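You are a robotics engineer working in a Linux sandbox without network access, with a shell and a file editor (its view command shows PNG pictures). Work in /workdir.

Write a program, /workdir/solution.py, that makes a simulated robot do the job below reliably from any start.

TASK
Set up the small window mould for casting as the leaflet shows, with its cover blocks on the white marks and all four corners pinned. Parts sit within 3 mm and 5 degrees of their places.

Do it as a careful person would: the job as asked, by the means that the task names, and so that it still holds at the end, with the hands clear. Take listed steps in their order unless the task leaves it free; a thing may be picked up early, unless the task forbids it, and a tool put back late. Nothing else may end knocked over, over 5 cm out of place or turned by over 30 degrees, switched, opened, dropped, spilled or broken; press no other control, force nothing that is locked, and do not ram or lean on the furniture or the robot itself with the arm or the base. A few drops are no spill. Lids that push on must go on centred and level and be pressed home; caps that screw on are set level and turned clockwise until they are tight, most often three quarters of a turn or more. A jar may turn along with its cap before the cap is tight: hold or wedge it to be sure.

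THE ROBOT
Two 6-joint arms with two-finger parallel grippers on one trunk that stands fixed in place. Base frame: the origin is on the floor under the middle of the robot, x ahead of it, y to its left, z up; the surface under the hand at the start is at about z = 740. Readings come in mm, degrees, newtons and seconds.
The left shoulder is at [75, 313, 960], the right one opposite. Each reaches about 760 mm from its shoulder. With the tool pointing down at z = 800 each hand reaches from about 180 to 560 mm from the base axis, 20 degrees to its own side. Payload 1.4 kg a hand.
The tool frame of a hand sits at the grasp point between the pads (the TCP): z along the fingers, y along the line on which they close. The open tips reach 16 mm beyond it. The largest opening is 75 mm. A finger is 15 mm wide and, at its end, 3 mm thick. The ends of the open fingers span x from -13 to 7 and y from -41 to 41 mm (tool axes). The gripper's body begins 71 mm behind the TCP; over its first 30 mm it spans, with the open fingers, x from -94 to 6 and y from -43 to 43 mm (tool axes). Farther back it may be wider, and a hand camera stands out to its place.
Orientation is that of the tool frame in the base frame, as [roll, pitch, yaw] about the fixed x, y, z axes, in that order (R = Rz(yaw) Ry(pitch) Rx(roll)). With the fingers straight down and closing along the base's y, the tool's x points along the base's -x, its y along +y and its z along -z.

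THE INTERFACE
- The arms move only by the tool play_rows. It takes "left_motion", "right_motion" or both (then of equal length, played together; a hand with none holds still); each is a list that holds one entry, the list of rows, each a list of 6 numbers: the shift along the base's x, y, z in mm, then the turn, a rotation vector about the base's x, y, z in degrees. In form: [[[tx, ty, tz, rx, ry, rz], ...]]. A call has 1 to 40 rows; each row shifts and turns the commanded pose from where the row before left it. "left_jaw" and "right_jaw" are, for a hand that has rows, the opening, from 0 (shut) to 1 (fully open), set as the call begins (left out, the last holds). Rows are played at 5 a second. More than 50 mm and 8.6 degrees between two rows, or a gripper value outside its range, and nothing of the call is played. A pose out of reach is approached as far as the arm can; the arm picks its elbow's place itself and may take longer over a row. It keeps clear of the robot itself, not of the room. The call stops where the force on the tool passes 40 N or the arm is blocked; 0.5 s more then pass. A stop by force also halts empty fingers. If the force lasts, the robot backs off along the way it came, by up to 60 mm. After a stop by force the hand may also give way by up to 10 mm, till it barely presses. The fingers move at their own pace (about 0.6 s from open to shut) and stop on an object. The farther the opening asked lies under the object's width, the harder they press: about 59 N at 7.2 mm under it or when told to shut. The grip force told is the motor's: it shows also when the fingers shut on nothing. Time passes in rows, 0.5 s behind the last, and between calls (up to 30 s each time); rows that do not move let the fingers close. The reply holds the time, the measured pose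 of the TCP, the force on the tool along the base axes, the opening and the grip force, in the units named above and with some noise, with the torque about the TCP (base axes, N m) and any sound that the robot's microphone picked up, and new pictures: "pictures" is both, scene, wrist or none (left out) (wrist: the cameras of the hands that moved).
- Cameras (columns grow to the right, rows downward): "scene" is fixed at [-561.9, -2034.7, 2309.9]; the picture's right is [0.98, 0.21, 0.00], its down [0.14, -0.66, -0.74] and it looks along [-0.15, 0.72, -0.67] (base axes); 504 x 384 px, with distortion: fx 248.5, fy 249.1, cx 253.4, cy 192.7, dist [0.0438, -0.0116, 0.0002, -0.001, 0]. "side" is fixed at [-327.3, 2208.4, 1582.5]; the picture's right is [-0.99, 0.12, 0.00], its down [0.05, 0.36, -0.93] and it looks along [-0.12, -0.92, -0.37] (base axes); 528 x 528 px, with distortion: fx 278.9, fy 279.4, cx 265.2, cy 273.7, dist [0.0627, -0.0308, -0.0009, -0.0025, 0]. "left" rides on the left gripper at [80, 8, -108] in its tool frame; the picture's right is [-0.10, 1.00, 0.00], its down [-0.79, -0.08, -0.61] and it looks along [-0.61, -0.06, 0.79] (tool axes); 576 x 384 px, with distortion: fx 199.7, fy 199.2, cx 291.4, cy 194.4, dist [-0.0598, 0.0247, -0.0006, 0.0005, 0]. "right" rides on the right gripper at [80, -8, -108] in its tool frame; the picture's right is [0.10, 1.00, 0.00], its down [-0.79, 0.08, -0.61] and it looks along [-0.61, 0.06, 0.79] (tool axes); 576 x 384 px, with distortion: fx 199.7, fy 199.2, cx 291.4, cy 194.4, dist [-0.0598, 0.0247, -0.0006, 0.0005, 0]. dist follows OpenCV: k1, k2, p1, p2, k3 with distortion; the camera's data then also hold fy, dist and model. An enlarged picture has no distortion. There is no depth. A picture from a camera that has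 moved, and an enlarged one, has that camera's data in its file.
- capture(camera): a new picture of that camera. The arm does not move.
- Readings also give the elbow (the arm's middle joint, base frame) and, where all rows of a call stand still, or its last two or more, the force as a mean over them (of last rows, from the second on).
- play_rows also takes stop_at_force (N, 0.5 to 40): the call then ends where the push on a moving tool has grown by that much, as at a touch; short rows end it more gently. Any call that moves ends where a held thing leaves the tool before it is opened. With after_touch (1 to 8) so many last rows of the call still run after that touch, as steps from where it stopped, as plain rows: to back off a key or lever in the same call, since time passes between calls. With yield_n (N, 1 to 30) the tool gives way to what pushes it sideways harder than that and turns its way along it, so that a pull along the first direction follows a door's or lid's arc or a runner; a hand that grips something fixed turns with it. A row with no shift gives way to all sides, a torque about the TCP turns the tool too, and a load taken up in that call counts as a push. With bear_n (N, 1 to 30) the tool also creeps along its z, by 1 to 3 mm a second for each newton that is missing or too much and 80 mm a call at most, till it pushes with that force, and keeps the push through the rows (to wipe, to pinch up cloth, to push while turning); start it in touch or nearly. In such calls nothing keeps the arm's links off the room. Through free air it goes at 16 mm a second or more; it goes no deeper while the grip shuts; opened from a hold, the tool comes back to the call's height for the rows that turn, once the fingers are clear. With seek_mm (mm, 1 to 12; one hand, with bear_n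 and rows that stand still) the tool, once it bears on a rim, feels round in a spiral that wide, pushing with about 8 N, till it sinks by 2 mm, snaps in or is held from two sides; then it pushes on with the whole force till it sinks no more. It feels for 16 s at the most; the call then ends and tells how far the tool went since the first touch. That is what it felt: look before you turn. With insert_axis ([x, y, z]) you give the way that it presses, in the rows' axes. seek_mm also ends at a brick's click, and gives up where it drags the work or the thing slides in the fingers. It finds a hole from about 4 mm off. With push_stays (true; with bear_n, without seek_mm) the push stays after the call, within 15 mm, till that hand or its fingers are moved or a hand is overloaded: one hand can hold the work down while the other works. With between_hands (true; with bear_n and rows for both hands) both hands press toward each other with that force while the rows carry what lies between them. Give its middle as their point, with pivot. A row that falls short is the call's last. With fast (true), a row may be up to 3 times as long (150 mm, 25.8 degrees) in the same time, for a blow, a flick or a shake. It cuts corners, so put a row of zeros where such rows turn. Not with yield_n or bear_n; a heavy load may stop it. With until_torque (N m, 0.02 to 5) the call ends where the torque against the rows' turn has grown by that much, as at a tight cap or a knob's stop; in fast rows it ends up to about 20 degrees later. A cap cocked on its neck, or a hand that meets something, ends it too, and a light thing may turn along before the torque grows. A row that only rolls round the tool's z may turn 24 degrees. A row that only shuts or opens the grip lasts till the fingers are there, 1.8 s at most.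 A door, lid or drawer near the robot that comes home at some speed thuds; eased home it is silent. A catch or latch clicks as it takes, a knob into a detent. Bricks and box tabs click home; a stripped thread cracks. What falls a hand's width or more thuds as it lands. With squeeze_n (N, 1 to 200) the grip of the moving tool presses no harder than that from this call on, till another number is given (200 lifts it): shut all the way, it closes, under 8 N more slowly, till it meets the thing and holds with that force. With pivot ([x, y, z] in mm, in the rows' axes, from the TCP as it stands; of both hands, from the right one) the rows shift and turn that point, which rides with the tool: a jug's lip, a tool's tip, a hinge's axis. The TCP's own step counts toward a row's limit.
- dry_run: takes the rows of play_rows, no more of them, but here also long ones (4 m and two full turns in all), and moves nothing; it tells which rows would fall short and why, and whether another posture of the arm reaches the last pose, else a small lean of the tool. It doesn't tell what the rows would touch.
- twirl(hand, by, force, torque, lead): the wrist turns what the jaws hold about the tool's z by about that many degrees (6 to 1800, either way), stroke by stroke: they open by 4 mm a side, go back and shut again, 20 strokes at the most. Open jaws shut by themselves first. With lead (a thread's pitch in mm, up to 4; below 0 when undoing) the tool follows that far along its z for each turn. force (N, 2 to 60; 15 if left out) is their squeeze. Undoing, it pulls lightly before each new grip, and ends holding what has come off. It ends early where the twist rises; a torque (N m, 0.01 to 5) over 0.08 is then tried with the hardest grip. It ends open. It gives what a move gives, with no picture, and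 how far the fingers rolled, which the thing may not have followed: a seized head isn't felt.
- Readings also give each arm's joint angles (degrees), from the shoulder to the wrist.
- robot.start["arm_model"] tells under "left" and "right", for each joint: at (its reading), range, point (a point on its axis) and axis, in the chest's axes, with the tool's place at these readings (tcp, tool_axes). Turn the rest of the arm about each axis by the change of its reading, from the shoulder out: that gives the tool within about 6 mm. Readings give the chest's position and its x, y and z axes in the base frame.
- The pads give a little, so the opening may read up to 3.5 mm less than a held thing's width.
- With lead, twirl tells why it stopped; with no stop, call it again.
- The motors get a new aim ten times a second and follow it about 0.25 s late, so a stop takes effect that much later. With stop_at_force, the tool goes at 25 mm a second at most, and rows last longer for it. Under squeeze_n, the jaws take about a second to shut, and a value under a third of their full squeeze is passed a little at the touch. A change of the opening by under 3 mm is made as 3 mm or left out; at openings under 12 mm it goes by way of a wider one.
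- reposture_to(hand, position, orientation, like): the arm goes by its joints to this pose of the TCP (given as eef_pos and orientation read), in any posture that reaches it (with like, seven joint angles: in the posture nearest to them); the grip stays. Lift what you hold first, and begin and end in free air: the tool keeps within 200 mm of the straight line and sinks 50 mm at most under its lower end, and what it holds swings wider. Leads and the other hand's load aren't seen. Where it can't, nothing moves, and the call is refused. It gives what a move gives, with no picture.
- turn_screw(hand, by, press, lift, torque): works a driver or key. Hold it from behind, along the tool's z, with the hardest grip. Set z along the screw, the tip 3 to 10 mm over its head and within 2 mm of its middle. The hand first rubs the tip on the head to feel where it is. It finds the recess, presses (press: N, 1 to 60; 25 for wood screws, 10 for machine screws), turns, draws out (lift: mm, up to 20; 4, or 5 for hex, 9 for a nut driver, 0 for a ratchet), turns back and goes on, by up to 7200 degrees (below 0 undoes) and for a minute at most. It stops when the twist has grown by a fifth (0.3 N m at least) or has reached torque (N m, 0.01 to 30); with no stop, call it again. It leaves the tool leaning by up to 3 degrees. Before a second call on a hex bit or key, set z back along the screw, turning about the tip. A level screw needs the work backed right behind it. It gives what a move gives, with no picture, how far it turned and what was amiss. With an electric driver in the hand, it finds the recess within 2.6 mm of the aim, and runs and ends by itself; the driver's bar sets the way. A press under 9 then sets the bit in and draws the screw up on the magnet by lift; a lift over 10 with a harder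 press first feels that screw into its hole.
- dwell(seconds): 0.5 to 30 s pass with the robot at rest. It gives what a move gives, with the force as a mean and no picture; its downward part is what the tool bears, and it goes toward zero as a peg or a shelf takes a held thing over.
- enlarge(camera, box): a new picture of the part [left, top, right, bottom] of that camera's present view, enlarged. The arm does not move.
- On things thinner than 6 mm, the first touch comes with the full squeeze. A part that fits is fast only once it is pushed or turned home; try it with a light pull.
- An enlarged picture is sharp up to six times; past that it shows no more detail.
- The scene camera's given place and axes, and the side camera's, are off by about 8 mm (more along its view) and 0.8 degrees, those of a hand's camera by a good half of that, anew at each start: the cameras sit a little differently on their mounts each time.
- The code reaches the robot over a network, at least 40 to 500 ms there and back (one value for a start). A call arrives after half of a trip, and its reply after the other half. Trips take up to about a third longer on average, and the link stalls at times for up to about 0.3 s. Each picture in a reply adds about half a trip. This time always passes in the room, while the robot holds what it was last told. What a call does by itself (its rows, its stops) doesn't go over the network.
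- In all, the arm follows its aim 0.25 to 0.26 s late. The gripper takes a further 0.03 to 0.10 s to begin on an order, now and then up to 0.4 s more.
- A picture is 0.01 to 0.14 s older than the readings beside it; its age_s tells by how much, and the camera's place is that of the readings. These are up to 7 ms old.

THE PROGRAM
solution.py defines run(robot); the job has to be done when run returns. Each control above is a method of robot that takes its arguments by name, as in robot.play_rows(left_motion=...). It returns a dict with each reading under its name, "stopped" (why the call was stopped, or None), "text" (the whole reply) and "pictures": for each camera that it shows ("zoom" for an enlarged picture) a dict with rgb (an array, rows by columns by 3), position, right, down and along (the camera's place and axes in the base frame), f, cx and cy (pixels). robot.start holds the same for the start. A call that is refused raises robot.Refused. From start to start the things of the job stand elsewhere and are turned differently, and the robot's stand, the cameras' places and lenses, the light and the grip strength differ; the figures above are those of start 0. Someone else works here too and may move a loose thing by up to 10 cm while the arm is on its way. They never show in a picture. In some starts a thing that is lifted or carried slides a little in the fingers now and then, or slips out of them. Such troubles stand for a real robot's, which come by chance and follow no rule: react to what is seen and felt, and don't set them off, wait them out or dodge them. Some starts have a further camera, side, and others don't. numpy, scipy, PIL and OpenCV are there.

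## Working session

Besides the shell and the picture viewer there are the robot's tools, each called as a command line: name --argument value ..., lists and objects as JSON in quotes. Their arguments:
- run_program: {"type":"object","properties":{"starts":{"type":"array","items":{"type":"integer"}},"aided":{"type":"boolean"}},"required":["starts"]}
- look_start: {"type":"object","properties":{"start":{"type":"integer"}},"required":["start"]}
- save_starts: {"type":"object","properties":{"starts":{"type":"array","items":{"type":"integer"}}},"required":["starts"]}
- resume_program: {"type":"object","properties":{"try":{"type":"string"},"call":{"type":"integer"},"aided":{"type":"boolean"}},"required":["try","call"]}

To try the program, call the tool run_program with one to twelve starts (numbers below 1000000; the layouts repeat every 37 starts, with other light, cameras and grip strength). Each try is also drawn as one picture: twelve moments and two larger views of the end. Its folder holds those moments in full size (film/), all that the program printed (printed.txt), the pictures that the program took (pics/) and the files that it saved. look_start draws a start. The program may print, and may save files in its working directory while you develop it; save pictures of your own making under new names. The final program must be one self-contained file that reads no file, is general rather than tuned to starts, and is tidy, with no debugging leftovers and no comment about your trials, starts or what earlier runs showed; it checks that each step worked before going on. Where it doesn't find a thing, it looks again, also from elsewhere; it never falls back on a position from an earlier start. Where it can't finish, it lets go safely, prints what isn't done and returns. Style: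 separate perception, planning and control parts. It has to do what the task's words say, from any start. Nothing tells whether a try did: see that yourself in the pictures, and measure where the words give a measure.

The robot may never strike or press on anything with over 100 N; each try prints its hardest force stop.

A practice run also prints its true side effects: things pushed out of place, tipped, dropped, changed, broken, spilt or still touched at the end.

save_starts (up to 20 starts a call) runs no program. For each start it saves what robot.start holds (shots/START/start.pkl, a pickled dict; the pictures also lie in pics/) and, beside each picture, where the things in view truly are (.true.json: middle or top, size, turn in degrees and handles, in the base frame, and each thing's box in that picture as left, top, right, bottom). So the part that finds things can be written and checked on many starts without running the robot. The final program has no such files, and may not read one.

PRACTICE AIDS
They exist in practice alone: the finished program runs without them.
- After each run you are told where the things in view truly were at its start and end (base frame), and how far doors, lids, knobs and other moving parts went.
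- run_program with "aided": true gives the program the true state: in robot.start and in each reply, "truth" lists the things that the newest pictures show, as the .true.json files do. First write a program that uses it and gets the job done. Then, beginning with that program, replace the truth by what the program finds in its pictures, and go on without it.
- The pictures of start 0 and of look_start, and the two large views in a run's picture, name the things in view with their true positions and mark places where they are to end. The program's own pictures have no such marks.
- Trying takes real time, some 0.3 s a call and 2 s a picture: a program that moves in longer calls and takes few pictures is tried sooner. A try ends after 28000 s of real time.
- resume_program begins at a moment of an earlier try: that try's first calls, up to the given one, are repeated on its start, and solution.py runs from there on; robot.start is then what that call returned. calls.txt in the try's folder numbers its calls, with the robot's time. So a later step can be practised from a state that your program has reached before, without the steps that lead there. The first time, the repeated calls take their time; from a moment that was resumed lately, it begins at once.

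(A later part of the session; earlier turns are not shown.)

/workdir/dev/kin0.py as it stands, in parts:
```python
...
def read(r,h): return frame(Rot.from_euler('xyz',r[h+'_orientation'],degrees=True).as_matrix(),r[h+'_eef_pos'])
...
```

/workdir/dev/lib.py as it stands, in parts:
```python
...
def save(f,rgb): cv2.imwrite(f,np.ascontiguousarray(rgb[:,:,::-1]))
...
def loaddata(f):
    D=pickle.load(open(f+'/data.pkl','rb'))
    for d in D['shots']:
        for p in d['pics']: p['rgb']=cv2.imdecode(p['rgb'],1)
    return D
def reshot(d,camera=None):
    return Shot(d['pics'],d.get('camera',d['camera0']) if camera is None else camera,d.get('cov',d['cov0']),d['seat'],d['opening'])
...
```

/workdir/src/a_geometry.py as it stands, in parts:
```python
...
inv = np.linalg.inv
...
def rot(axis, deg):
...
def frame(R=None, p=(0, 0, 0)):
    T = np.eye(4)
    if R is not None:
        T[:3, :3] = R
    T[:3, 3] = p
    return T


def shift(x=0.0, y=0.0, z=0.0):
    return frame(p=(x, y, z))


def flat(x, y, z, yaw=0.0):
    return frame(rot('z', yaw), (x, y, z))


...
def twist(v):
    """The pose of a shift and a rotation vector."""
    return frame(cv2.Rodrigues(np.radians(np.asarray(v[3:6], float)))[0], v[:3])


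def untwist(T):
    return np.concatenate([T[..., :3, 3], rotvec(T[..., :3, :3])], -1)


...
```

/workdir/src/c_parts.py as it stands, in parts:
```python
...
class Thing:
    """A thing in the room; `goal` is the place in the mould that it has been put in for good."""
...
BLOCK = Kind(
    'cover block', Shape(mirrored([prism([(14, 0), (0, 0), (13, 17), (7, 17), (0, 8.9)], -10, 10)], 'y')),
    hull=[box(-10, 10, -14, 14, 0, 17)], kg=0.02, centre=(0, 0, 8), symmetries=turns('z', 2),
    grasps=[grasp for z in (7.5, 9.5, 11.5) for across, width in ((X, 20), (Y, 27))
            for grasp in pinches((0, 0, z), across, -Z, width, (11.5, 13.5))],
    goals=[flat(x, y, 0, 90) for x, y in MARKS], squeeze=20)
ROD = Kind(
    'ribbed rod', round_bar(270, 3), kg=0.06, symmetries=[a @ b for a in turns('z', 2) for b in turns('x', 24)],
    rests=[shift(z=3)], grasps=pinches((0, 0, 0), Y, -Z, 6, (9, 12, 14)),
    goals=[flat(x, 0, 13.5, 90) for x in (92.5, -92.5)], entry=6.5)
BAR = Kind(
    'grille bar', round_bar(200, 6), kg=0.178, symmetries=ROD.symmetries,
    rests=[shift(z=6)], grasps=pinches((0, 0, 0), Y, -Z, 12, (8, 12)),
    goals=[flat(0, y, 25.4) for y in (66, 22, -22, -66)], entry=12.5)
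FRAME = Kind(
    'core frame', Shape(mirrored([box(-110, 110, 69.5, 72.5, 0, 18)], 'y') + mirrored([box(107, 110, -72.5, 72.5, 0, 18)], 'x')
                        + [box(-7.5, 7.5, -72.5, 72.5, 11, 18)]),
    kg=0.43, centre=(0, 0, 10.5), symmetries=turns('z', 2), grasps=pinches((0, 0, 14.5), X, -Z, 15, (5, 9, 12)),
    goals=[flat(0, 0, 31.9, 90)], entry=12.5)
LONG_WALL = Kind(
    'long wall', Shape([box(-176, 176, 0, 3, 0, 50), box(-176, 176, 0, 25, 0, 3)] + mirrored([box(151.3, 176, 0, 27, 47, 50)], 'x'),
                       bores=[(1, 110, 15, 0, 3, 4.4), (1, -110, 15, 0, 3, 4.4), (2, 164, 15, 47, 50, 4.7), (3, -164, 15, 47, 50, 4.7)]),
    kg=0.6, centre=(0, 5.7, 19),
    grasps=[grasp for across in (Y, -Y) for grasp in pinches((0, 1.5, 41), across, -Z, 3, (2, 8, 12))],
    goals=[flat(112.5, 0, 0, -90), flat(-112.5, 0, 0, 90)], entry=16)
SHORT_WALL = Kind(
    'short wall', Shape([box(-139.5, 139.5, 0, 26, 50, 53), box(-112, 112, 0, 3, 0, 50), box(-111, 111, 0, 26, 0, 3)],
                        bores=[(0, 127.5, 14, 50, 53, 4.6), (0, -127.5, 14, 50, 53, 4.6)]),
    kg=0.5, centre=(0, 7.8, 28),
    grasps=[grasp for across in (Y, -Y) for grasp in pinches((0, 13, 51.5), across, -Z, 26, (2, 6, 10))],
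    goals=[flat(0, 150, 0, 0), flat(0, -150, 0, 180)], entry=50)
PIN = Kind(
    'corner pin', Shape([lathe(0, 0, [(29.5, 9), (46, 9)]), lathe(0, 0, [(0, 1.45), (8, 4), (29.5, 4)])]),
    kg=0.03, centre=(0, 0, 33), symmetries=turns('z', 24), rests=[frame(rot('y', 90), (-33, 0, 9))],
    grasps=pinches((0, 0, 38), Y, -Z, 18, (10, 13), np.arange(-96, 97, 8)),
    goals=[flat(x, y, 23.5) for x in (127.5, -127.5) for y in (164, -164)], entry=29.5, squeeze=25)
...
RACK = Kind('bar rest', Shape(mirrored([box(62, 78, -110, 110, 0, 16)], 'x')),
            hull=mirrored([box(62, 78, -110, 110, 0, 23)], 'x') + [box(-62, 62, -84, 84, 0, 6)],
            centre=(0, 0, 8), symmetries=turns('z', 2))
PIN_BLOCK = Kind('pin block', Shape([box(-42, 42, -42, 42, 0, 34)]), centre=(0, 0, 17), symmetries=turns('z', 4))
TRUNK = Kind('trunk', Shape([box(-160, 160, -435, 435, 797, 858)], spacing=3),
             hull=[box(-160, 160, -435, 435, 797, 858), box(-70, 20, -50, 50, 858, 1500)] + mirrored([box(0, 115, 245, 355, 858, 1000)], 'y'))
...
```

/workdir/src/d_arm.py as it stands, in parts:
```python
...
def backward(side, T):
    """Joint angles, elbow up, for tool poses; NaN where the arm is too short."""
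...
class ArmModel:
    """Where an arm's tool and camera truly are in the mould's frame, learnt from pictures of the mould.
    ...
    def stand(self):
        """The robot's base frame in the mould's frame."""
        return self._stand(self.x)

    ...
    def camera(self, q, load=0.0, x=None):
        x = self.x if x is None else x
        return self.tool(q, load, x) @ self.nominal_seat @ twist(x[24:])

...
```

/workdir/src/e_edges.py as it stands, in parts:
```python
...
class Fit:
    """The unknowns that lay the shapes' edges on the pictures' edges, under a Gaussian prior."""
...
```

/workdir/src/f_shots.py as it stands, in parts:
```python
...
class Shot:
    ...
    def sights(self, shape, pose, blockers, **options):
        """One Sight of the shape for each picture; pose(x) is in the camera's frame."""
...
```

run_program --starts '[1,2,3,4,5,6,7,8,9,10,11,12]' --aided true

```text
start 1: the program ran to its end; ended at 123 s after 31 calls; force stops 0; side effects: none; picture: runs/023_start1/film.png
truly, at the start (base frame, mm): cover block middle [678.0, -461.0, 748.0], turned -5.0 degrees; cover block middle [683.0, -297.0, 748.0], turned 129.0 degrees; cover block middle [349.0, -489.0, 748.0], turned 24.0 degrees; cover block middle [539.0, -485.0, 748.0], turned -106.0 degrees; short grille bar middle [458.0, -226.0, 762.0], turned 7.0 degrees; short grille bar middle [462.0, -264.0, 762.0], turned 7.0 degrees; short grille bar middle [467.0, -302.0, 762.0], turned 7.0 degrees; short grille bar middle [471.0, -339.0, 762.0], turned 7.0 degrees; ribbed rod middle [476.0, -377.0, 759.0], turned 7.0 degrees; ribbed rod middle [481.0, -415.0, 759.0], turned 7.0 degrees; core frame middle [695.0, -17.0, 749.0], turned -100.0 degrees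; long mould wall middle [486.0, 350.0, 765.0], turned -3.0 degrees; long mould wall middle [494.0, 476.0, 765.0], turned 176.0 degrees; short mould wall middle [417.0, 220.0, 767.0], turned 1.0 degrees; short mould wall middle [434.0, 287.0, 767.0], turned -2.0 degrees; corner pin middle [618.0, 241.0, 767.0], turned -163.0 degrees
truly, at the end (base frame, mm): cover block middle [683.0, -297.0, 748.0], turned 129.0 degrees; short grille bar middle [458.0, -226.0, 762.0], turned 7.0 degrees; short grille bar middle [462.0, -264.0, 762.0], turned 7.0 degrees; short grille bar middle [467.0, -302.0, 762.0], turned 7.0 degrees; short grille bar middle [471.0, -339.0, 762.0], turned 7.0 degrees; core frame middle [695.0, -17.0, 749.0], turned -100.0 degrees; long mould wall middle [486.0, 350.0, 765.0], turned -3.0 degrees; long mould wall middle [494.0, 476.0, 765.0], turned 176.0 degrees; short mould wall middle [417.0, 220.0, 767.0], turned 1.0 degrees; short mould wall middle [434.0, 287.0, 767.0], turned -2.0 degrees; corner pin middle [618.0, 241.0, 767.0], turned -163.0 degrees; corner pin middle [775.0, 347.0, 749.0], turned 180.0 degrees; corner pin middle [735.0, 234.0, 749.0], turned 103.0 degrees; corner pin middle [634.0, 177.0, 749.0], turned 88.0 degrees; mould pallet middle [430.0, 0.0, 764.0], turned -90.0 degrees; pin block middle [640.0, 267.0, 757.0], turned -88.0 degrees
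<run_path>.Trouble: the right arm stopped: stopped in row 16 (right hand): the arm was blocked; the commanded pose is now the measured one
calls 31 t 123.1 cpu 11

start 2: the program ran to its end; ended at 248 s after 77 calls; force stops 0; side effects: none; picture: runs/023_start2/film.png
truly, at the start (base frame, mm): cover block middle [562.0, -356.0, 748.0], turned 117.0 degrees; cover block middle [443.0, -134.0, 748.0], turned -31.0 degrees; cover block middle [389.0, -229.0, 748.0], turned -132.0 degrees; cover block middle [352.0, -413.0, 748.0], turned -43.0 degrees; short grille bar middle [241.0, -132.0, 762.0], turned 0.0 degrees; short grille bar middle [241.0, -170.0, 762.0], turned 0.0 degrees; short grille bar middle [241.0, -208.0, 762.0], turned 0.0 degrees; short grille bar middle [241.0, -246.0, 762.0], turned 0.0 degrees; ribbed rod middle [241.0, -284.0, 759.0], turned 0.0 degrees; ribbed rod middle [241.0, -322.0, 759.0], turned 0.0 degrees; core frame middle [591.0, 191.0, 749.0], turned -96.0 degrees; long mould wall middle [378.0, 455.0, 765.0], turned -4.0 degrees; long mould wall middle [341.0, 516.0, 765.0], turned 0.0 degrees; short mould wall middle [284.0, 330.0, 767.0], turned -3.0 degrees; short mould wall middle [319.0, 388.0, 767.0], turned 3.0 degrees; corner pin middle [276.0, 585.0, 749.0], turned -149.0 degrees
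truly, at the end (base frame, mm): cover block middle [562.0, -356.0, 748.0], turned 117.0 degrees; cover block middle [443.0, -134.0, 748.0], turned -31.0 degrees; cover block middle [389.0, -229.0, 748.0], turned -132.0 degrees; cover block middle [352.0, -413.0, 748.0], turned -43.0 degrees; short grille bar middle [241.0, -132.0, 762.0], turned 0.0 degrees; short grille bar middle [241.0, -170.0, 762.0], turned 0.0 degrees; short grille bar middle [241.0, -208.0, 762.0], turned 0.0 degrees; short grille bar middle [241.0, -246.0, 762.0], turned 0.0 degrees; ribbed rod middle [241.0, -284.0, 759.0], turned 0.0 degrees; ribbed rod middle [241.0, -322.0, 759.0], turned 0.0 degrees; core frame middle [591.0, 191.0, 749.0], turned -96.0 degrees; long mould wall middle [378.0, 455.0, 765.0], turned -4.0 degrees; long mould wall middle [341.0, 516.0, 765.0], turned 0.0 degrees; short mould wall middle [284.0, 330.0, 767.0], turned -3.0 degrees; short mould wall middle [319.0, 388.0, 767.0], turned 3.0 degrees; corner pin middle [276.0, 585.0, 749.0], turned -149.0 degrees
left over 36.9 [156.2  418.17 190.23]
calls 77 t 248.3 cpu 19

start 3: the program ran to its end; ended at 283 s after 75 calls; force stops 0; side effects: none; picture: runs/023_start3/film.png
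truly, at the start (base frame, mm): cover block middle [536.0, -469.0, 748.0], turned -152.0 degrees; cover block middle [405.0, -507.0, 748.0], turned -169.0 degrees; cover block middle [539.0, -231.0, 748.0], turned -25.0 degrees; cover block middle [630.0, -272.0, 748.0], turned -103.0 degrees; short grille bar middle [382.0, -228.0, 762.0], turned -2.0 degrees; short grille bar middle [380.0, -266.0, 762.0], turned -2.0 degrees; short grille bar middle [379.0, -303.0, 762.0], turned -2.0 degrees; short grille bar middle [378.0, -341.0, 762.0], turned -2.0 degrees; ribbed rod middle [377.0, -379.0, 759.0], turned -2.0 degrees; ribbed rod middle [375.0, -417.0, 759.0], turned -2.0 degrees; core frame middle [692.0, 44.0, 749.0], turned -83.0 degrees; long mould wall middle [439.0, 532.0, 765.0], turned 18.0 degrees; long mould wall middle [439.0, 426.0, 765.0], turned 179.0 degrees; short mould wall middle [419.0, 240.0, 767.0], turned 2.0 degrees; short mould wall middle [388.0, 325.0, 767.0], turned 6.0 degrees; corner pin middle [726.0, 270.0, 749.0], turned -7.0 degrees
truly, at the end (base frame, mm): cover block middle [536.0, -469.0, 748.0], turned -152.0 degrees; cover block middle [405.0, -507.0, 748.0], turned -169.0 degrees; cover block middle [539.0, -231.0, 748.0], turned -25.0 degrees; cover block middle [630.0, -272.0, 748.0], turned -103.0 degrees; short grille bar middle [382.0, -228.0, 762.0], turned -2.0 degrees; short grille bar middle [380.0, -266.0, 762.0], turned -2.0 degrees; short grille bar middle [379.0, -303.0, 762.0], turned -2.0 degrees; short grille bar middle [378.0, -341.0, 762.0], turned -2.0 degrees; ribbed rod middle [377.0, -379.0, 759.0], turned -2.0 degrees; ribbed rod middle [375.0, -417.0, 759.0], turned -2.0 degrees; core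 frame middle [692.0, 44.0, 749.0], turned -83.0 degrees; long mould wall middle [439.0, 532.0, 765.0], turned 18.0 degrees; long mould wall middle [439.0, 426.0, 765.0], turned 179.0 degrees; short mould wall middle [419.0, 240.0, 767.0], turned 2.0 degrees; short mould wall middle [388.0, 325.0, 767.0], turned 6.0 degrees; corner pin middle [726.0, 270.0, 749.0], turned -7.0 degrees
left over 43.6 [ 54.01 545.92 233.22]
calls 75 t 282.4 cpu 18

start 4: the program ran to its end; ended at 253 s after 75 calls; force stops 0; side effects: none; picture: runs/023_start4/film.png
truly, at the start (base frame, mm): cover block middle [485.0, -122.0, 748.0], turned 110.0 degrees; cover block middle [570.0, -195.0, 748.0], turned 128.0 degrees; cover block middle [574.0, -122.0, 748.0], turned -166.0 degrees; cover block middle [563.0, -251.0, 748.0], turned -121.0 degrees; short grille bar middle [318.0, -146.0, 762.0], turned 4.0 degrees; short grille bar middle [320.0, -183.0, 762.0], turned 4.0 degrees; short grille bar middle [323.0, -221.0, 762.0], turned 4.0 degrees; short grille bar middle [326.0, -259.0, 762.0], turned 4.0 degrees; ribbed rod middle [329.0, -297.0, 759.0], turned 4.0 degrees; ribbed rod middle [331.0, -335.0, 759.0], turned 4.0 degrees; core frame middle [704.0, 59.0, 749.0], turned -88.0 degrees; long mould wall middle [455.0, 462.0, 765.0], turned 3.0 degrees; long mould wall middle [474.0, 531.0, 765.0], turned 179.0 degrees; short mould wall middle [398.0, 354.0, 767.0], turned 0.0 degrees; short mould wall middle [439.0, 408.0, 767.0], turned 1.0 degrees; corner pin middle [720.0, 219.0, 749.0], turned -4.0 degrees
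truly, at the end (base frame, mm): cover block middle [570.0, -195.0, 748.0], turned 128.0 degrees; cover block middle [563.0, -251.0, 748.0], turned -121.0 degrees; short grille bar middle [318.0, -146.0, 762.0], turned 4.0 degrees; short grille bar middle [320.0, -183.0, 762.0], turned 4.0 degrees; short grille bar middle [323.0, -221.0, 762.0], turned 4.0 degrees; short grille bar middle [326.0, -259.0, 762.0], turned 4.0 degrees; ribbed rod middle [329.0, -297.0, 759.0], turned 4.0 degrees; ribbed rod middle [331.0, -335.0, 759.0], turned 4.0 degrees; core frame middle [704.0, 59.0, 749.0], turned -88.0 degrees; long mould wall middle [455.0, 462.0, 765.0], turned 3.0 degrees; long mould wall middle [474.0, 531.0, 765.0], turned 179.0 degrees; short mould wall middle [398.0, 354.0, 767.0], turned 0.0 degrees; short mould wall middle [439.0, 408.0, 767.0], turned 1.0 degrees; corner pin middle [720.0, 219.0, 749.0], turned -4.0 degrees; corner pin middle [730.0, 259.0, 749.0], turned -71.0 degrees; mould pallet middle [430.0, 100.0, 764.0], turned -90.0 degrees
left over 47.4 [ 72.79 160.39 159.75]
calls 75 t 253.3 cpu 19

start 5: the program ran to its end; ended at 250 s after 75 calls; force stops 0; side effects: none; picture: runs/023_start5/film.png
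truly, at the start (base frame, mm): cover block middle [576.0, -174.0, 748.0], turned -133.0 degrees; cover block middle [773.0, -132.0, 748.0], turned -149.0 degrees; cover block middle [520.0, -175.0, 748.0], turned 90.0 degrees; cover block middle [573.0, -77.0, 748.0], turned 122.0 degrees; short grille bar middle [364.0, -125.0, 762.0], turned -6.0 degrees; short grille bar middle [359.0, -162.0, 762.0], turned -6.0 degrees; short grille bar middle [355.0, -200.0, 762.0], turned -6.0 degrees; short grille bar middle [351.0, -238.0, 762.0], turned -6.0 degrees; ribbed rod middle [346.0, -276.0, 759.0], turned -6.0 degrees; ribbed rod middle [342.0, -314.0, 759.0], turned -6.0 degrees; core frame middle [638.0, 94.0, 749.0], turned -84.0 degrees; long mould wall middle [487.0, 460.0, 765.0], turned 5.0 degrees; long mould wall middle [395.0, 519.0, 765.0], turned 0.0 degrees; short mould wall middle [375.0, 327.0, 767.0], turned 0.0 degrees; short mould wall middle [376.0, 396.0, 767.0], turned -1.0 degrees; corner pin middle [361.0, 598.0, 749.0], turned 165.0 degrees
truly, at the end (base frame, mm): short grille bar middle [364.0, -125.0, 762.0], turned -6.0 degrees; short grille bar middle [359.0, -162.0, 762.0], turned -6.0 degrees; short grille bar middle [355.0, -200.0, 762.0], turned -6.0 degrees; short grille bar middle [351.0, -238.0, 762.0], turned -6.0 degrees; ribbed rod middle [346.0, -276.0, 759.0], turned -6.0 degrees; ribbed rod middle [342.0, -314.0, 759.0], turned -6.0 degrees; core frame middle [638.0, 94.0, 749.0], turned -84.0 degrees; long mould wall middle [487.0, 460.0, 765.0], turned 5.0 degrees; long mould wall middle [395.0, 519.0, 765.0], turned 0.0 degrees; short mould wall middle [375.0, 327.0, 767.0], turned 0.0 degrees; short mould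 wall middle [376.0, 396.0, 767.0], turned -1.0 degrees; corner pin middle [361.0, 598.0, 749.0], turned 165.0 degrees; corner pin middle [617.0, 255.0, 749.0], turned 70.0 degrees; mould pallet middle [380.0, 100.0, 764.0], turned -90.0 degrees; pin block middle [590.0, 365.0, 757.0], turned -90.0 degrees; bar rest middle [353.0, -219.0, 751.0], turned -96.0 degrees
left over 42.9 [-106.96  250.66  122.03]
calls 75 t 250.3 cpu 19

start 6: the program ran to its end; ended at 281 s after 75 calls; force stops 0; side effects: none; picture: runs/023_start6/film.png
truly, at the start (base frame, mm): cover block middle [467.0, -396.0, 748.0], turned -103.0 degrees; cover block middle [636.0, -180.0, 748.0], turned -24.0 degrees; cover block middle [411.0, -499.0, 748.0], turned 17.0 degrees; cover block middle [550.0, -547.0, 748.0], turned 29.0 degrees; short grille bar middle [262.0, -248.0, 762.0], turned 3.0 degrees; short grille bar middle [265.0, -286.0, 762.0], turned 3.0 degrees; short grille bar middle [267.0, -324.0, 762.0], turned 3.0 degrees; short grille bar middle [269.0, -362.0, 762.0], turned 3.0 degrees; ribbed rod middle [272.0, -400.0, 759.0], turned 3.0 degrees; ribbed rod middle [274.0, -438.0, 759.0], turned 3.0 degrees; core frame middle [571.0, -35.0, 749.0], turned -89.0 degrees; long mould wall middle [380.0, 391.0, 765.0], turned 4.0 degrees; long mould wall middle [496.0, 480.0, 765.0], turned -10.0 degrees; short mould wall middle [318.0, 222.0, 767.0], turned 1.0 degrees; short mould wall middle [321.0, 316.0, 767.0], turned 6.0 degrees; corner pin middle [657.0, 371.0, 749.0], turned -146.0 degrees
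truly, at the end (base frame, mm): cover block middle [467.0, -396.0, 748.0], turned -103.0 degrees; cover block middle [636.0, -180.0, 748.0], turned -24.0 degrees; cover block middle [411.0, -499.0, 748.0], turned 17.0 degrees; cover block middle [550.0, -547.0, 748.0], turned 29.0 degrees; short grille bar middle [262.0, -248.0, 762.0], turned 3.0 degrees; short grille bar middle [265.0, -286.0, 762.0], turned 3.0 degrees; short grille bar middle [267.0, -324.0, 762.0], turned 3.0 degrees; short grille bar middle [269.0, -362.0, 762.0], turned 3.0 degrees; ribbed rod middle [272.0, -400.0, 759.0], turned 3.0 degrees; ribbed rod middle [274.0, -438.0, 759.0], turned 3.0 degrees; core frame middle [571.0, -35.0, 749.0], turned -89.0 degrees; long mould wall middle [380.0, 391.0, 765.0], turned 4.0 degrees; long mould wall middle [496.0, 480.0, 765.0], turned -10.0 degrees; short mould wall middle [318.0, 222.0, 767.0], turned 1.0 degrees; short mould wall middle [321.0, 316.0, 767.0], turned 6.0 degrees; corner pin middle [600.0, 130.0, 749.0], turned 20.0 degrees
left over 27.9 [201.5   49.72 213.43]
calls 75 t 280.3 cpu 20

start 7: the program ran to its end; ended at 265 s after 80 calls; force stops 0; side effects: none; picture: runs/023_start7/film.png
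truly, at the start (base frame, mm): cover block middle [424.0, -237.0, 748.0], turned -52.0 degrees; cover block middle [516.0, -320.0, 748.0], turned -5.0 degrees; cover block middle [498.0, -398.0, 748.0], turned 92.0 degrees; cover block middle [531.0, -247.0, 748.0], turned -83.0 degrees; short grille bar middle [225.0, -143.0, 762.0], turned 11.0 degrees; short grille bar middle [232.0, -180.0, 762.0], turned 11.0 degrees; short grille bar middle [239.0, -218.0, 762.0], turned 11.0 degrees; short grille bar middle [246.0, -255.0, 762.0], turned 11.0 degrees; ribbed rod middle [253.0, -292.0, 759.0], turned 11.0 degrees; ribbed rod middle [261.0, -330.0, 759.0], turned 11.0 degrees; core frame middle [594.0, -9.0, 749.0], turned 97.0 degrees; long mould wall middle [382.0, 464.0, 765.0], turned -4.0 degrees; long mould wall middle [345.0, 519.0, 765.0], turned 0.0 degrees; short mould wall middle [325.0, 339.0, 767.0], turned -7.0 degrees; short mould wall middle [320.0, 398.0, 767.0], turned 0.0 degrees; corner pin middle [664.0, 261.0, 749.0], turned -41.0 degrees
truly, at the end (base frame, mm): cover block middle [424.0, -237.0, 748.0], turned -52.0 degrees; cover block middle [516.0, -320.0, 748.0], turned -5.0 degrees; cover block middle [498.0, -398.0, 748.0], turned 92.0 degrees; cover block middle [531.0, -247.0, 748.0], turned -83.0 degrees; short grille bar middle [225.0, -143.0, 762.0], turned 11.0 degrees; short grille bar middle [232.0, -180.0, 762.0], turned 11.0 degrees; short grille bar middle [239.0, -218.0, 762.0], turned 11.0 degrees; short grille bar middle [246.0, -255.0, 762.0], turned 11.0 degrees; ribbed rod middle [253.0, -292.0, 759.0], turned 11.0 degrees; ribbed rod middle [261.0, -330.0, 759.0], turned 11.0 degrees; core frame middle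 [594.0, -9.0, 749.0], turned 97.0 degrees; long mould wall middle [382.0, 464.0, 765.0], turned -4.0 degrees; long mould wall middle [345.0, 519.0, 765.0], turned 0.0 degrees; short mould wall middle [325.0, 339.0, 767.0], turned -7.0 degrees; short mould wall middle [320.0, 398.0, 767.0], turned 0.0 degrees; mould pallet middle [330.0, 100.0, 764.0], turned -90.0 degrees
left over 46.2 [-45.45  72.49 135.28]
calls 80 t 264.7 cpu 19

start 8: the program ran to its end; ended at 240 s after 75 calls; force stops 0; side effects: none; picture: runs/023_start8/film.png
truly, at the start (base frame, mm): cover block middle [593.0, -398.0, 748.0], turned -172.0 degrees; cover block middle [520.0, -456.0, 748.0], turned 4.0 degrees; cover block middle [344.0, -470.0, 748.0], turned -160.0 degrees; short grille bar middle [382.0, -217.0, 762.0], turned 1.0 degrees; short grille bar middle [383.0, -255.0, 762.0], turned 1.0 degrees; short grille bar middle [384.0, -293.0, 762.0], turned 1.0 degrees; short grille bar middle [384.0, -331.0, 762.0], turned 1.0 degrees; ribbed rod middle [385.0, -369.0, 759.0], turned 1.0 degrees; ribbed rod middle [386.0, -407.0, 759.0], turned 1.0 degrees; core frame middle [641.0, -25.0, 749.0], turned 79.0 degrees; long mould wall middle [427.0, 354.0, 765.0], turned -4.0 degrees; long mould wall middle [384.0, 417.0, 765.0], turned 1.0 degrees; short mould wall middle [365.0, 232.0, 767.0], turned -2.0 degrees; short mould wall middle [364.0, 286.0, 767.0], turned 2.0 degrees; corner pin middle [578.0, 185.0, 749.0], turned -82.0 degrees; corner pin middle [634.0, 356.0, 749.0], turned -172.0 degrees
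truly, at the end (base frame, mm): cover block middle [593.0, -398.0, 748.0], turned -172.0 degrees; cover block middle [520.0, -456.0, 748.0], turned 4.0 degrees; cover block middle [556.0, -318.0, 748.0], turned 106.0 degrees; cover block middle [344.0, -470.0, 748.0], turned -160.0 degrees; short grille bar middle [382.0, -217.0, 762.0], turned 1.0 degrees; short grille bar middle [383.0, -255.0, 762.0], turned 1.0 degrees; short grille bar middle [384.0, -293.0, 762.0], turned 1.0 degrees; short grille bar middle [384.0, -331.0, 762.0], turned 1.0 degrees; ribbed rod middle [385.0, -369.0, 759.0], turned 1.0 degrees; ribbed rod middle [386.0, -407.0, 759.0], turned 1.0 degrees; core frame middle [641.0, -25.0, 749.0], turned 79.0 degrees; long mould wall middle [427.0, 354.0, 765.0], turned -4.0 degrees; long mould wall middle [384.0, 417.0, 765.0], turned 1.0 degrees; short mould wall middle [365.0, 232.0, 767.0], turned -2.0 degrees; short mould wall middle [364.0, 286.0, 767.0], turned 2.0 degrees; corner pin middle [578.0, 185.0, 749.0], turned -82.0 degrees
left over 30.4 [173.11 419.22 166.92]
calls 75 t 239.7 cpu 18

start 9: the program ran to its end; ended at 244 s after 75 calls; force stops 0; side effects: none; picture: runs/023_start9/film.png
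truly, at the start (base frame, mm): cover block middle [618.0, -193.0, 748.0], turned -95.0 degrees; cover block middle [444.0, -530.0, 748.0], turned 78.0 degrees; cover block middle [613.0, -254.0, 748.0], turned -131.0 degrees; cover block middle [664.0, -394.0, 748.0], turned -108.0 degrees; short grille bar middle [324.0, -249.0, 762.0], turned -8.0 degrees; short grille bar middle [319.0, -287.0, 762.0], turned -8.0 degrees; short grille bar middle [314.0, -324.0, 762.0], turned -8.0 degrees; short grille bar middle [309.0, -362.0, 762.0], turned -8.0 degrees; ribbed rod middle [304.0, -400.0, 759.0], turned -8.0 degrees; ribbed rod middle [299.0, -437.0, 759.0], turned -8.0 degrees; core frame middle [654.0, 12.0, 749.0], turned -93.0 degrees; long mould wall middle [386.0, 351.0, 765.0], turned 2.0 degrees; long mould wall middle [471.0, 474.0, 765.0], turned 16.0 degrees; short mould wall middle [352.0, 222.0, 767.0], turned 2.0 degrees; short mould wall middle [368.0, 291.0, 767.0], turned 1.0 degrees; corner pin middle [649.0, 359.0, 749.0], turned 23.0 degrees
truly, at the end (base frame, mm): cover block middle [618.0, -193.0, 748.0], turned -95.0 degrees; cover block middle [444.0, -530.0, 748.0], turned 78.0 degrees; cover block middle [613.0, -254.0, 748.0], turned -131.0 degrees; cover block middle [664.0, -394.0, 748.0], turned -108.0 degrees; short grille bar middle [324.0, -249.0, 762.0], turned -8.0 degrees; short grille bar middle [319.0, -287.0, 762.0], turned -8.0 degrees; short grille bar middle [314.0, -324.0, 762.0], turned -8.0 degrees; short grille bar middle [309.0, -362.0, 762.0], turned -8.0 degrees; ribbed rod middle [304.0, -400.0, 759.0], turned -8.0 degrees; ribbed rod middle [299.0, -437.0, 759.0], turned -8.0 degrees; core frame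 middle [654.0, 12.0, 749.0], turned -93.0 degrees; long mould wall middle [471.0, 474.0, 765.0], turned 16.0 degrees; short mould wall middle [352.0, 222.0, 767.0], turned 2.0 degrees; short mould wall middle [368.0, 291.0, 767.0], turned 1.0 degrees; bar rest middle [311.0, -343.0, 751.0], turned -98.0 degrees; pin block middle [590.0, 265.0, 757.0], turned -90.0 degrees
left over 27.0 [178.79 553.39 216.79]
calls 75 t 243.7 cpu 19

start 10: the program ran to its end; ended at 228 s after 75 calls; force stops 0; side effects: none; picture: runs/023_start10/film.png
truly, at the start (base frame, mm): cover block middle [545.0, -212.0, 748.0], turned -37.0 degrees; cover block middle [608.0, -205.0, 748.0], turned -74.0 degrees; cover block middle [650.0, -378.0, 748.0], turned -123.0 degrees; cover block middle [560.0, -278.0, 748.0], turned -52.0 degrees; short grille bar middle [418.0, -166.0, 762.0], turned -21.0 degrees; short grille bar middle [404.0, -201.0, 762.0], turned -21.0 degrees; short grille bar middle [390.0, -237.0, 762.0], turned -21.0 degrees; short grille bar middle [377.0, -272.0, 762.0], turned -21.0 degrees; ribbed rod middle [363.0, -308.0, 759.0], turned -21.0 degrees; ribbed rod middle [349.0, -343.0, 759.0], turned -21.0 degrees; core frame middle [637.0, 8.0, 749.0], turned -80.0 degrees; long mould wall middle [378.0, 457.0, 765.0], turned 4.0 degrees; long mould wall middle [380.0, 522.0, 765.0], turned 0.0 degrees; short mould wall middle [357.0, 320.0, 767.0], turned 0.0 degrees; short mould wall middle [368.0, 381.0, 767.0], turned 6.0 degrees; corner pin middle [584.0, 285.0, 749.0], turned -47.0 degrees
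truly, at the end (base frame, mm): cover block middle [545.0, -212.0, 748.0], turned -37.0 degrees; cover block middle [608.0, -205.0, 748.0], turned -74.0 degrees; cover block middle [650.0, -378.0, 748.0], turned -123.0 degrees; cover block middle [560.0, -278.0, 748.0], turned -52.0 degrees; short grille bar middle [418.0, -166.0, 762.0], turned -21.0 degrees; short grille bar middle [404.0, -201.0, 762.0], turned -21.0 degrees; short grille bar middle [390.0, -237.0, 762.0], turned -21.0 degrees; short grille bar middle [377.0, -272.0, 762.0], turned -21.0 degrees; ribbed rod middle [363.0, -308.0, 759.0], turned -21.0 degrees; ribbed rod middle [349.0, -343.0, 759.0], turned -21.0 degrees; core frame middle [637.0, 8.0, 749.0], turned -80.0 degrees; long mould wall middle [378.0, 457.0, 765.0], turned 4.0 degrees; long mould wall middle [380.0, 522.0, 765.0], turned 0.0 degrees; short mould wall middle [357.0, 320.0, 767.0], turned 0.0 degrees; short mould wall middle [368.0, 381.0, 767.0], turned 6.0 degrees; corner pin middle [584.0, 285.0, 749.0], turned -47.0 degrees
left over 44.9 [183.39 370.81 160.33]
calls 75 t 227.7 cpu 19

start 11: the program ran to its end; ended at 248 s after 75 calls; force stops 0; side effects: none; picture: runs/023_start11/film.png
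truly, at the start (base frame, mm): cover block middle [512.0, -462.0, 748.0], turned -163.0 degrees; cover block middle [726.0, -104.0, 748.0], turned -27.0 degrees; cover block middle [539.0, -365.0, 748.0], turned 12.0 degrees; cover block middle [641.0, -50.0, 748.0], turned -151.0 degrees; short grille bar middle [311.0, -163.0, 762.0], turned 9.0 degrees; short grille bar middle [317.0, -201.0, 762.0], turned 9.0 degrees; short grille bar middle [323.0, -238.0, 762.0], turned 9.0 degrees; short grille bar middle [329.0, -276.0, 762.0], turned 9.0 degrees; ribbed rod middle [336.0, -313.0, 759.0], turned 9.0 degrees; ribbed rod middle [342.0, -351.0, 759.0], turned 9.0 degrees; core frame middle [635.0, 100.0, 749.0], turned -90.0 degrees; long mould wall middle [401.0, 461.0, 765.0], turned 0.0 degrees; long mould wall middle [395.0, 518.0, 765.0], turned 0.0 degrees; short mould wall middle [356.0, 320.0, 767.0], turned 3.0 degrees; short mould wall middle [340.0, 405.0, 767.0], turned 0.0 degrees; corner pin middle [562.0, 273.0, 749.0], turned 128.0 degrees
truly, at the end (base frame, mm): cover block middle [512.0, -462.0, 748.0], turned -163.0 degrees; cover block middle [539.0, -365.0, 748.0], turned 12.0 degrees; short grille bar middle [317.0, -201.0, 762.0], turned 9.0 degrees; short grille bar middle [323.0, -238.0, 762.0], turned 9.0 degrees; short grille bar middle [329.0, -276.0, 762.0], turned 9.0 degrees; ribbed rod middle [336.0, -313.0, 759.0], turned 9.0 degrees; ribbed rod middle [342.0, -351.0, 759.0], turned 9.0 degrees; core frame middle [635.0, 100.0, 749.0], turned -90.0 degrees; long mould wall middle [401.0, 461.0, 765.0], turned 0.0 degrees; long mould wall middle [395.0, 518.0, 765.0], turned 0.0 degrees; short mould wall middle [356.0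, 320.0, 767.0], turned 3.0 degrees; short mould wall middle [340.0, 405.0, 767.0], turned 0.0 degrees; corner pin middle [629.0, 486.0, 749.0], turned 26.0 degrees; corner pin middle [427.0, 584.0, 749.0], turned -46.0 degrees; mould pallet middle [380.0, 100.0, 764.0], turned -90.0 degrees; pin block middle [590.0, 365.0, 757.0], turned -90.0 degrees
left over 51.7 [-96.6  275.11 140.42]
calls 75 t 247.8 cpu 18

start 12: the program ran to its end; ended at 261 s after 75 calls; force stops 0; side effects: none; picture: runs/023_start12/film.png
truly, at the start (base frame, mm): cover block middle [566.0, -271.0, 748.0], turned 37.0 degrees; cover block middle [447.0, -361.0, 748.0], turned -176.0 degrees; cover block middle [542.0, -387.0, 748.0], turned 107.0 degrees; cover block middle [477.0, -461.0, 748.0], turned 158.0 degrees; short grille bar middle [224.0, -292.0, 762.0], turned 11.0 degrees; short grille bar middle [231.0, -330.0, 762.0], turned 11.0 degrees; short grille bar middle [238.0, -367.0, 762.0], turned 11.0 degrees; short grille bar middle [245.0, -404.0, 762.0], turned 11.0 degrees; ribbed rod middle [252.0, -442.0, 759.0], turned 11.0 degrees; ribbed rod middle [259.0, -479.0, 759.0], turned 11.0 degrees; core frame middle [613.0, -92.0, 749.0], turned -90.0 degrees; long mould wall middle [349.0, 296.0, 765.0], turned 2.0 degrees; long mould wall middle [354.0, 356.0, 765.0], turned -3.0 degrees; short mould wall middle [285.0, 173.0, 767.0], turned -2.0 degrees; short mould wall middle [311.0, 236.0, 767.0], turned -5.0 degrees; corner pin middle [585.0, 71.0, 749.0], turned -58.0 degrees
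truly, at the end (base frame, mm): cover block middle [566.0, -271.0, 748.0], turned 37.0 degrees; cover block middle [447.0, -361.0, 748.0], turned -176.0 degrees; cover block middle [542.0, -387.0, 748.0], turned 107.0 degrees; cover block middle [477.0, -461.0, 748.0], turned 158.0 degrees; short grille bar middle [224.0, -292.0, 762.0], turned 11.0 degrees; short grille bar middle [231.0, -330.0, 762.0], turned 11.0 degrees; short grille bar middle [238.0, -367.0, 762.0], turned 11.0 degrees; short grille bar middle [245.0, -404.0, 762.0], turned 11.0 degrees; ribbed rod middle [252.0, -442.0, 759.0], turned 11.0 degrees; ribbed rod middle [259.0, -479.0, 759.0], turned 11.0 degrees; core frame middle [613.0, -92.0, 749.0], turned -90.0 degrees; long mould wall middle [349.0, 296.0, 765.0], turned 2.0 degrees; long mould wall middle [354.0, 356.0, 765.0], turned -3.0 degrees; short mould wall middle [285.0, 173.0, 767.0], turned -2.0 degrees; short mould wall middle [311.0, 236.0, 767.0], turned -5.0 degrees; corner pin middle [585.0, 71.0, 749.0], turned -58.0 degrees
left over 36.3 [195.54 212.16 139.83]
calls 75 t 260.8 cpu 20
```

```bash
cd /workdir; export OMP_NUM_THREADS=1; tail -32 runs/023_start1/log.txt | cut -c1-520 | grep -v '^  File\|^    ' | tail -8; tail -3 runs/023_start1/calls.txt; ls runs/023_start1 runs/023_start1/film; grep -l STOP runs/023_*/log.txt
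python - <<'E'
import sys; sys.path.insert(0,'dev')
from lib import *
D=loaddata('runs/023_start1')
for d in D['shots'][-3:]: print(d['n'],d['side'],d['q'],(d.get('camera',d['camera0'])@inv(d['seat']))[:3,3])
import glob
fs=sorted(glob.glob('runs/023_start1/film/*'))[-2:]; print(fs)
save('pics/mont.png',np.hstack([cv2.imread(f)[:,:,::-1] for f in fs]))
E
```

```text
left_joint angles: [-55.0, 4.8, 0.0, 105.0, 70.0, 90.3, -0.1]
left_elbow: [83.8, 334.1, 1223.0]
right_eef_pos: [497.8, -12.9, 877.5]
right_orientation: [174.7, 26.4, -87.5]
right_wrist_force: [1.7, 0.9, -
Traceback (most recent call last):
<run_path>.Trouble: the right arm stopped: stopped in row 16 (right hand): the arm was blocked; the commanded pose is now the measured one
calls 31 t 123.1 cpu 11
29 116.6 s play_rows
30 117.7 s play_rows
31 123.1 s play_rows
runs/023_start1:
calls.txt
data.pkl
film
film.png
log.txt
pics
printed.txt
solution.py

runs/023_start1/film:
00_0s.png
01_11s.png
02_21s.png
03_35s.png
04_44s.png
05_62s.png
06_72s.png
07_88s.png
08_96s.png
09_108s.png
10_117s.png
11_123s.png
runs/023_start1/log.txt
26 right [32.81 43.72 52.79 81.55 97.4  18.72] [ -8.46 -68.79 195.6 ]
28 right [ 56.56  15.18  99.51  42.15 105.69  66.61] [-147.78   63.81  202.41]
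30 right [ 56.11  24.85  83.17  60.08 116.62 -64.82] [-69.39  -5.43 233.94]
['runs/023_start1/film/10_117s.png', 'runs/023_start1/film/11_123s.png']
```

View /workdir/pics/mont.png

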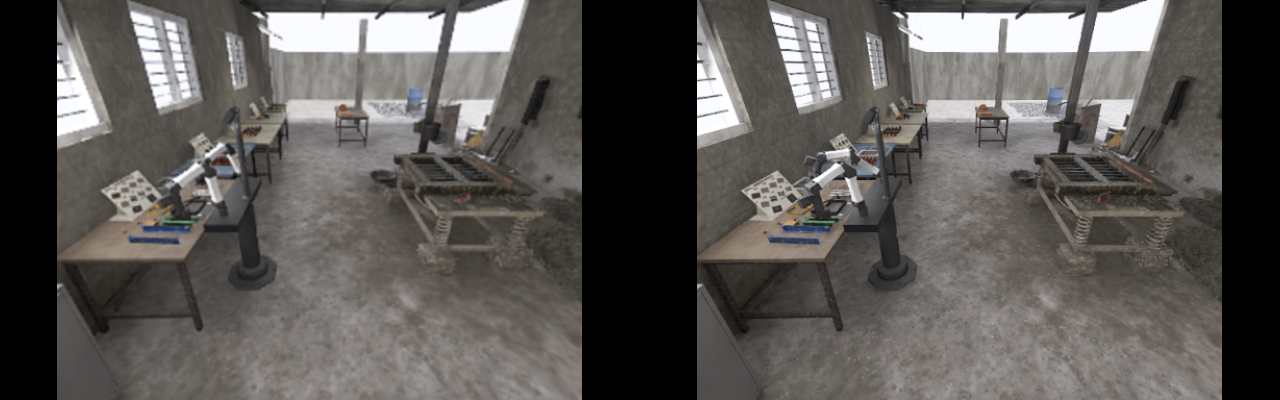

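```bash
cd /workdir; export OMP_NUM_THREADS=1; grep -A8 STOP runs/023_start1/log.txt | cut -c1-200 | head -4
python - <<'E'
import sys; sys.path.insert(0,'dev')
from lib import *
T=frame(Rotation.from_euler('xyz',[174.7,26.4,-87.5],degrees=True).as_matrix(),(497.8,-12.9,877.5)); print(backward('right',T))
Q=np.array([d['q'] for s in range(2,13) for d in loaddata(f'runs/023_start{s}')['shots']]); print(Q.min(0),Q.max(0)); print(Q[np.argsort(Q[:,2])[:5]])
E
```

```text
STOP 31 t: 123.1
left_eef_pos: [202.3, 505.0, 956.1]
left_orientation: [179.7, 0.2, -125.1]
left_wrist_force: [-0.7, -0.9, 0.2]
[ 29.15  70.61  16.78  85.2   64.08 -62.88]
[ -61.13  -15.58   24.56   16.36   47.28 -107.27] [ 82.79  64.09 139.73  82.06 128.26  93.88]
[[ 23.45  59.31  24.56  74.29  81.21  -1.73]
 [ 47.77  57.43  25.37  71.05  87.43  25.36]
 [ 50.27  59.41  26.11  79.01  96.9   -7.15]
 [-15.88  59.56  27.63  63.64  95.02 -11.71]
 [ 23.49  59.95  27.63  81.4   84.39 -41.93]]
```

```bash
cd /workdir; export OMP_NUM_THREADS=1
cat >> dev/lib.py <<'E'
def truth_of(D):
    out={}
    for d in D['shots']:
        for t in d['truth'] or []: out[t['name'],tuple(np.round(t['centre'][:2]))]=t
    return list(out.values())
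NAMES={'cover block':BLOCK,'ribbed rod':ROD,'short grille bar':BAR,'core frame':FRAME,'long mould wall':LONG_WALL,'short mould wall':SHORT_WALL,'corner pin':PIN,'bar rest':RACK,'pin block':PIN_BLOCK}
def true_things(T):
    b=[t for t in T if t['name']=='mould pallet'][0]; W=inv(flat(*b['centre'][:2],745,b['yaw']+90)); out=[]
    for t in T:
        k=NAMES.get(t['name'])
        if k is None: continue
        x,y,z=t['centre']; a=t['yaw']
        if k is PIN: P=flat(x,y,z,a+270)@frame(rot('y',90))@shift(0,0,-23) if t['tilt']>45 else flat(x,y,z-23,a)
        elif k in(ROD,BAR): P=flat(x,y,z,a)
        elif k is RACK: P=flat(x,y,740,a+90)
        else: P=flat(x,y,740,a)@shift(0,{LONG_WALL:-13.5,SHORT_WALL:-13}.get(k,0),0)
        out.append(Thing(k,W@P))
    return W,out
RUNS={0:'runs/022_start0',**{s:f'runs/023_start{s}' for s in range(2,13)}}
E
cat > dev/g6.py <<'E'
import sys; sys.path.insert(0,'dev')
from lib import *
Xs=[];Sg=[];E=[]
for s,f in RUNS.items():
    D=loaddata(f); W,things=true_things(truth_of(D)); line=f'{s} {-W[:2,3].round()} n={len(things)}'
    for h,m in D['models'].items():
        M=ArmModel(h,np.eye(4)); M.__dict__.update(m); Xs.append(M.x); Sg.append(np.sqrt(np.diag(M.cov)))
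        e=untwist(inv(W@M.shoulder)@M.stand@M.shoulder); E.append(e); line+=f' {h} {e.round(1)}'
    print(line)
Xs=np.array(Xs);Sg=np.array(Sg)
for i in range(1,5): print('mean',Xs.mean(0)[6*i:6*i+6],'std',Xs.std(0)[6*i:6*i+6],'post',Sg.mean(0)[6*i:6*i+6])
print(np.mean(E,0),np.std(E,0),Sg.mean(0)[:6])
E
python dev/g6.py
```

```text
0 [330. 150.] n=21 left [17.3 -1.9 -4.6 -0.2 -1.1  0.5] right [ 8.8 -1.6 -2.   0.2 -0.6  0.3]Traceback (most recent call last):
  File "/workdir/dev/g6.py", line 5, in <module>
    D=loaddata(f); W,things=true_things(truth_of(D)); line=f'{s} {-W[:2,3].round()} n={len(things)}'
                            ~~~~~~~~~~~^^^^^^^^^^^^^
  File "/workdir/dev/lib.py", line 84, in true_things
    b=[t for t in T if t['name']=='mould pallet'][0]; W=inv(flat(*b['centre'][:2],745,b['yaw']+90)); out=[]
      ~~~~~~~~~~~~~~~~~~~~~~~~~~~~~~~~~~~~~~~~~~~^^^
IndexError: list index out of range
```

```bash
cd /workdir; export OMP_NUM_THREADS=1
python - <<'E'
s=open('dev/lib.py').read()
s=s.replace("""def true_things(T):
    b=[t for t in T if t['name']=='mould pallet'][0]; W=inv(flat(*b['centre'][:2],745,b['yaw']+90)); out=[]
""","""def models_of(D):
    out={}
    for h,m in D['models'].items(): out[h]=ArmModel(h,np.eye(4)); out[h].__dict__.update(m)
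    return out
def true_things(D):
    T=truth_of(D); b=[t for t in T if t['name']=='mould pallet']; out=[]
    if b: W=inv(flat(*b[0]['centre'][:2],745,b[0]['yaw']+90))
    else:
        p=np.mean([inv(m.stand)[:2,3] for m in models_of(D).values()],0); W=inv(flat(*(np.round((p-(20,0))/50)*50+(30,0)),745))
""")
open('dev/lib.py','w').write(s)
E
sed -i 's/true_things(truth_of(D))/true_things(D)/' dev/g6.py; python dev/g6.py
```

```text
0 [330. 150.] n=21 left [17.3 -1.9 -4.6 -0.2 -1.1  0.5] right [ 8.8 -1.6 -2.   0.2 -0.6  0.3]
2 [330. 100.] n=16 left [ 2.2  3.4 -3.5  0.  -0.9 -0.2] right [-0.4 -0.3 -3.8 -0.  -1.1  0.1]
3 [430.  -0.] n=17 left [ 4.8 -1.4 -2.2  0.  -0.8 -0.4] right [ 5.5 -2.   0.2 -0.  -0.8 -0. ]
4 [430. 100.] n=21 left [11.3 -0.1 -4.5  0.1 -1.2  0.5] right [-0.4  1.4 -2.4  0.1 -0.8  0.5]
5 [380. 100.] n=18 left [ 1.5  0.5 -3.   0.2 -0.9  0.2] right [-19.9  -4.8  -5.1  -0.3  -1.3   0.6]
6 [330.  -0.] n=19 left [ 6.4  1.8 -3.1  0.  -0.3  0.3] right [ 3.8 -4.2 -1.4 -0.2 -1.  -0.2]
7 [330. 100.] n=21 left [-7.1  1.2  1.7  0.1 -0.7  0.8] right [-4.8  2.3 -4.6 -0.1 -0.7  0.6]
8 [380.  -0.] n=21 left [ 5.2 -3.6 -3.  -0.2 -1.  -0.7] right [-7.5  2.6 -2.   0.1 -0.5  0.5]
9 [380.  -0.] n=21 left [16.1  2.1 -5.  -0.2 -1.2  0.2] right [ 0.8 -1.3 -2.   0.1 -1.2  0. ]
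10 [380. 100.] n=21 left [ 1.9 -2.9 -0.5  0.1 -0.9 -0.2] right [ 6.8 -3.3 -0.3  0.  -0.7 -0.7]
11 [380. 100.] n=21 left [-5.7 -1.1 -1.5  0.3 -0.7 -0.1] right [-13.7  -1.   -2.5   0.   -0.3  -0.3]
12 [330. -50.] n=21 left [15.9 -0.1 -5.   0.  -0.8 -0.3] right [-1.6  1.4 -1.3  0.  -0.9 -0.1]
mean [ 0.    0.8  -0.17  0.72 -0.22 -0.44] std [0.01 0.36 0.63 1.92 1.47 3.29] post [0.3  0.25 0.33 0.39 0.09 0.49]
mean [0.   0.03 0.03 0.36 0.35 0.06] std [0.   0.03 0.06 0.22 0.13 0.07] post [0.01 0.05 0.08 0.17 0.69 0.99]
mean [-0.1   0.11  0.01 -0.03 -0.11 -0.02] std [0.07 0.17 0.14 0.23 0.05 0.03] post [0.09 0.31 0.15 0.27 0.38 0.05]
mean [ 0.28  0.07  0.01 -0.04  0.09  0.05] std [2.39 2.84 5.21 0.26 0.26 0.23] post [1.07 0.52 0.61 0.07 0.3  0.38]
[ 1.97 -0.53 -2.57  0.   -0.85  0.09] [8.82 2.24 1.75 0.14 0.26 0.4 ] [0.6  0.54 1.75 0.11 0.13 0.31]
```

```bash
cd /workdir; export OMP_NUM_THREADS=1
cat >> dev/g6.py <<'E'
E=np.array(E); sg=np.array([1,-1]*len(RUNS))
for name,y,cols in (('x',E[:,0],[7,8,9]),('y',E[:,1]*sg,[10,11]),('z',E[:,2],[7,8,9])):
    A=np.c_[Xs[:,cols],np.ones(len(y))]; c=np.linalg.lstsq(A,y,rcond=None)[0]; print(name,c,np.std(y-A@c))
print('L',Xs[::2].mean(0)[6:12],E[::2].mean(0),'R',Xs[1::2].mean(0)[6:12],E[1::2].mean(0))
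for s,f in RUNS.items():
    D=loaddata(f); W,things=true_things(D); Ms=models_of(D)
    S=[reshot(d,d['camera'] if d.get('fixed') else Ms[d['side']].camera(d['q'])) for d in D['shots']]
    W0=W@shift(8,0,0); t=time.time()
    ss=[x for sh in S for x in sh.sights(TRUNK.shape,lambda x,b=inv(sh.camera):b@W0@twist(x),sh.own,only=lambda p:p[:,0]>159,gap=8)]
    f=Fit(ss,[10,3,2,.1,.1,.7]); print(s,f.x+(8,0,0,0,0,0),f.count,round(f.support,2),round(time.time()-t,1))
E
python dev/g6.py | tail -16
```

```text
x [ 1.41  4.89  3.92 -1.11] 0.7247744347479628
y [-1.15  0.53  0.34] 1.1043411073823954
z [ 1.27  1.16 -0.45 -3.06] 1.55111163458867
L [-0.    0.81 -0.09  1.64 -0.25 -0.75] [ 5.83 -0.17 -2.85  0.02 -0.86  0.05] R [ 0.    0.78 -0.25 -0.21 -0.2  -0.12] [-1.89 -0.9  -2.28 -0.01 -0.83  0.12]
0 [13.61 -2.77 -2.84 -0.1  -0.68  0.17] 1127 0.67 0.5
2 [ 7.74 -2.07 -1.64 -0.03 -0.32  0.11] 1079 0.68 0.3
3 [ 6.77  1.22 -3.86  0.1  -0.44  0.12] 638 0.61 0.3
4 [12.21  1.24  3.57  0.06 -0.11 -0.35] 636 0.51 0.3
5 [ 8.85 -3.58 -1.57 -0.15 -0.44 -0.2 ] 844 0.6 0.3
6 [15.   -2.41 -3.24 -0.11 -0.81  0.04] 1233 0.64 0.3
7 [15.3  -2.37 -1.25 -0.32 -0.74  0.41] 1060 0.69 0.3
8 [13.21 -0.43  0.61 -0.26 -0.47  0.2 ] 712 0.63 0.3
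9 [ 4.56 -2.26 -3.05 -0.02 -0.18  0.16] 857 0.51 0.3
10 [ 3.96 -2.75 -1.14 -0.19 -0.16  0.06] 948 0.53 0.3
11 [ 6.14 -4.25 -2.51 -0.27 -0.25  0.13] 760 0.55 0.3
12 [ 8.14  1.93 -2.85  0.07 -0.35 -0.1 ] 930 0.69 0.3
```

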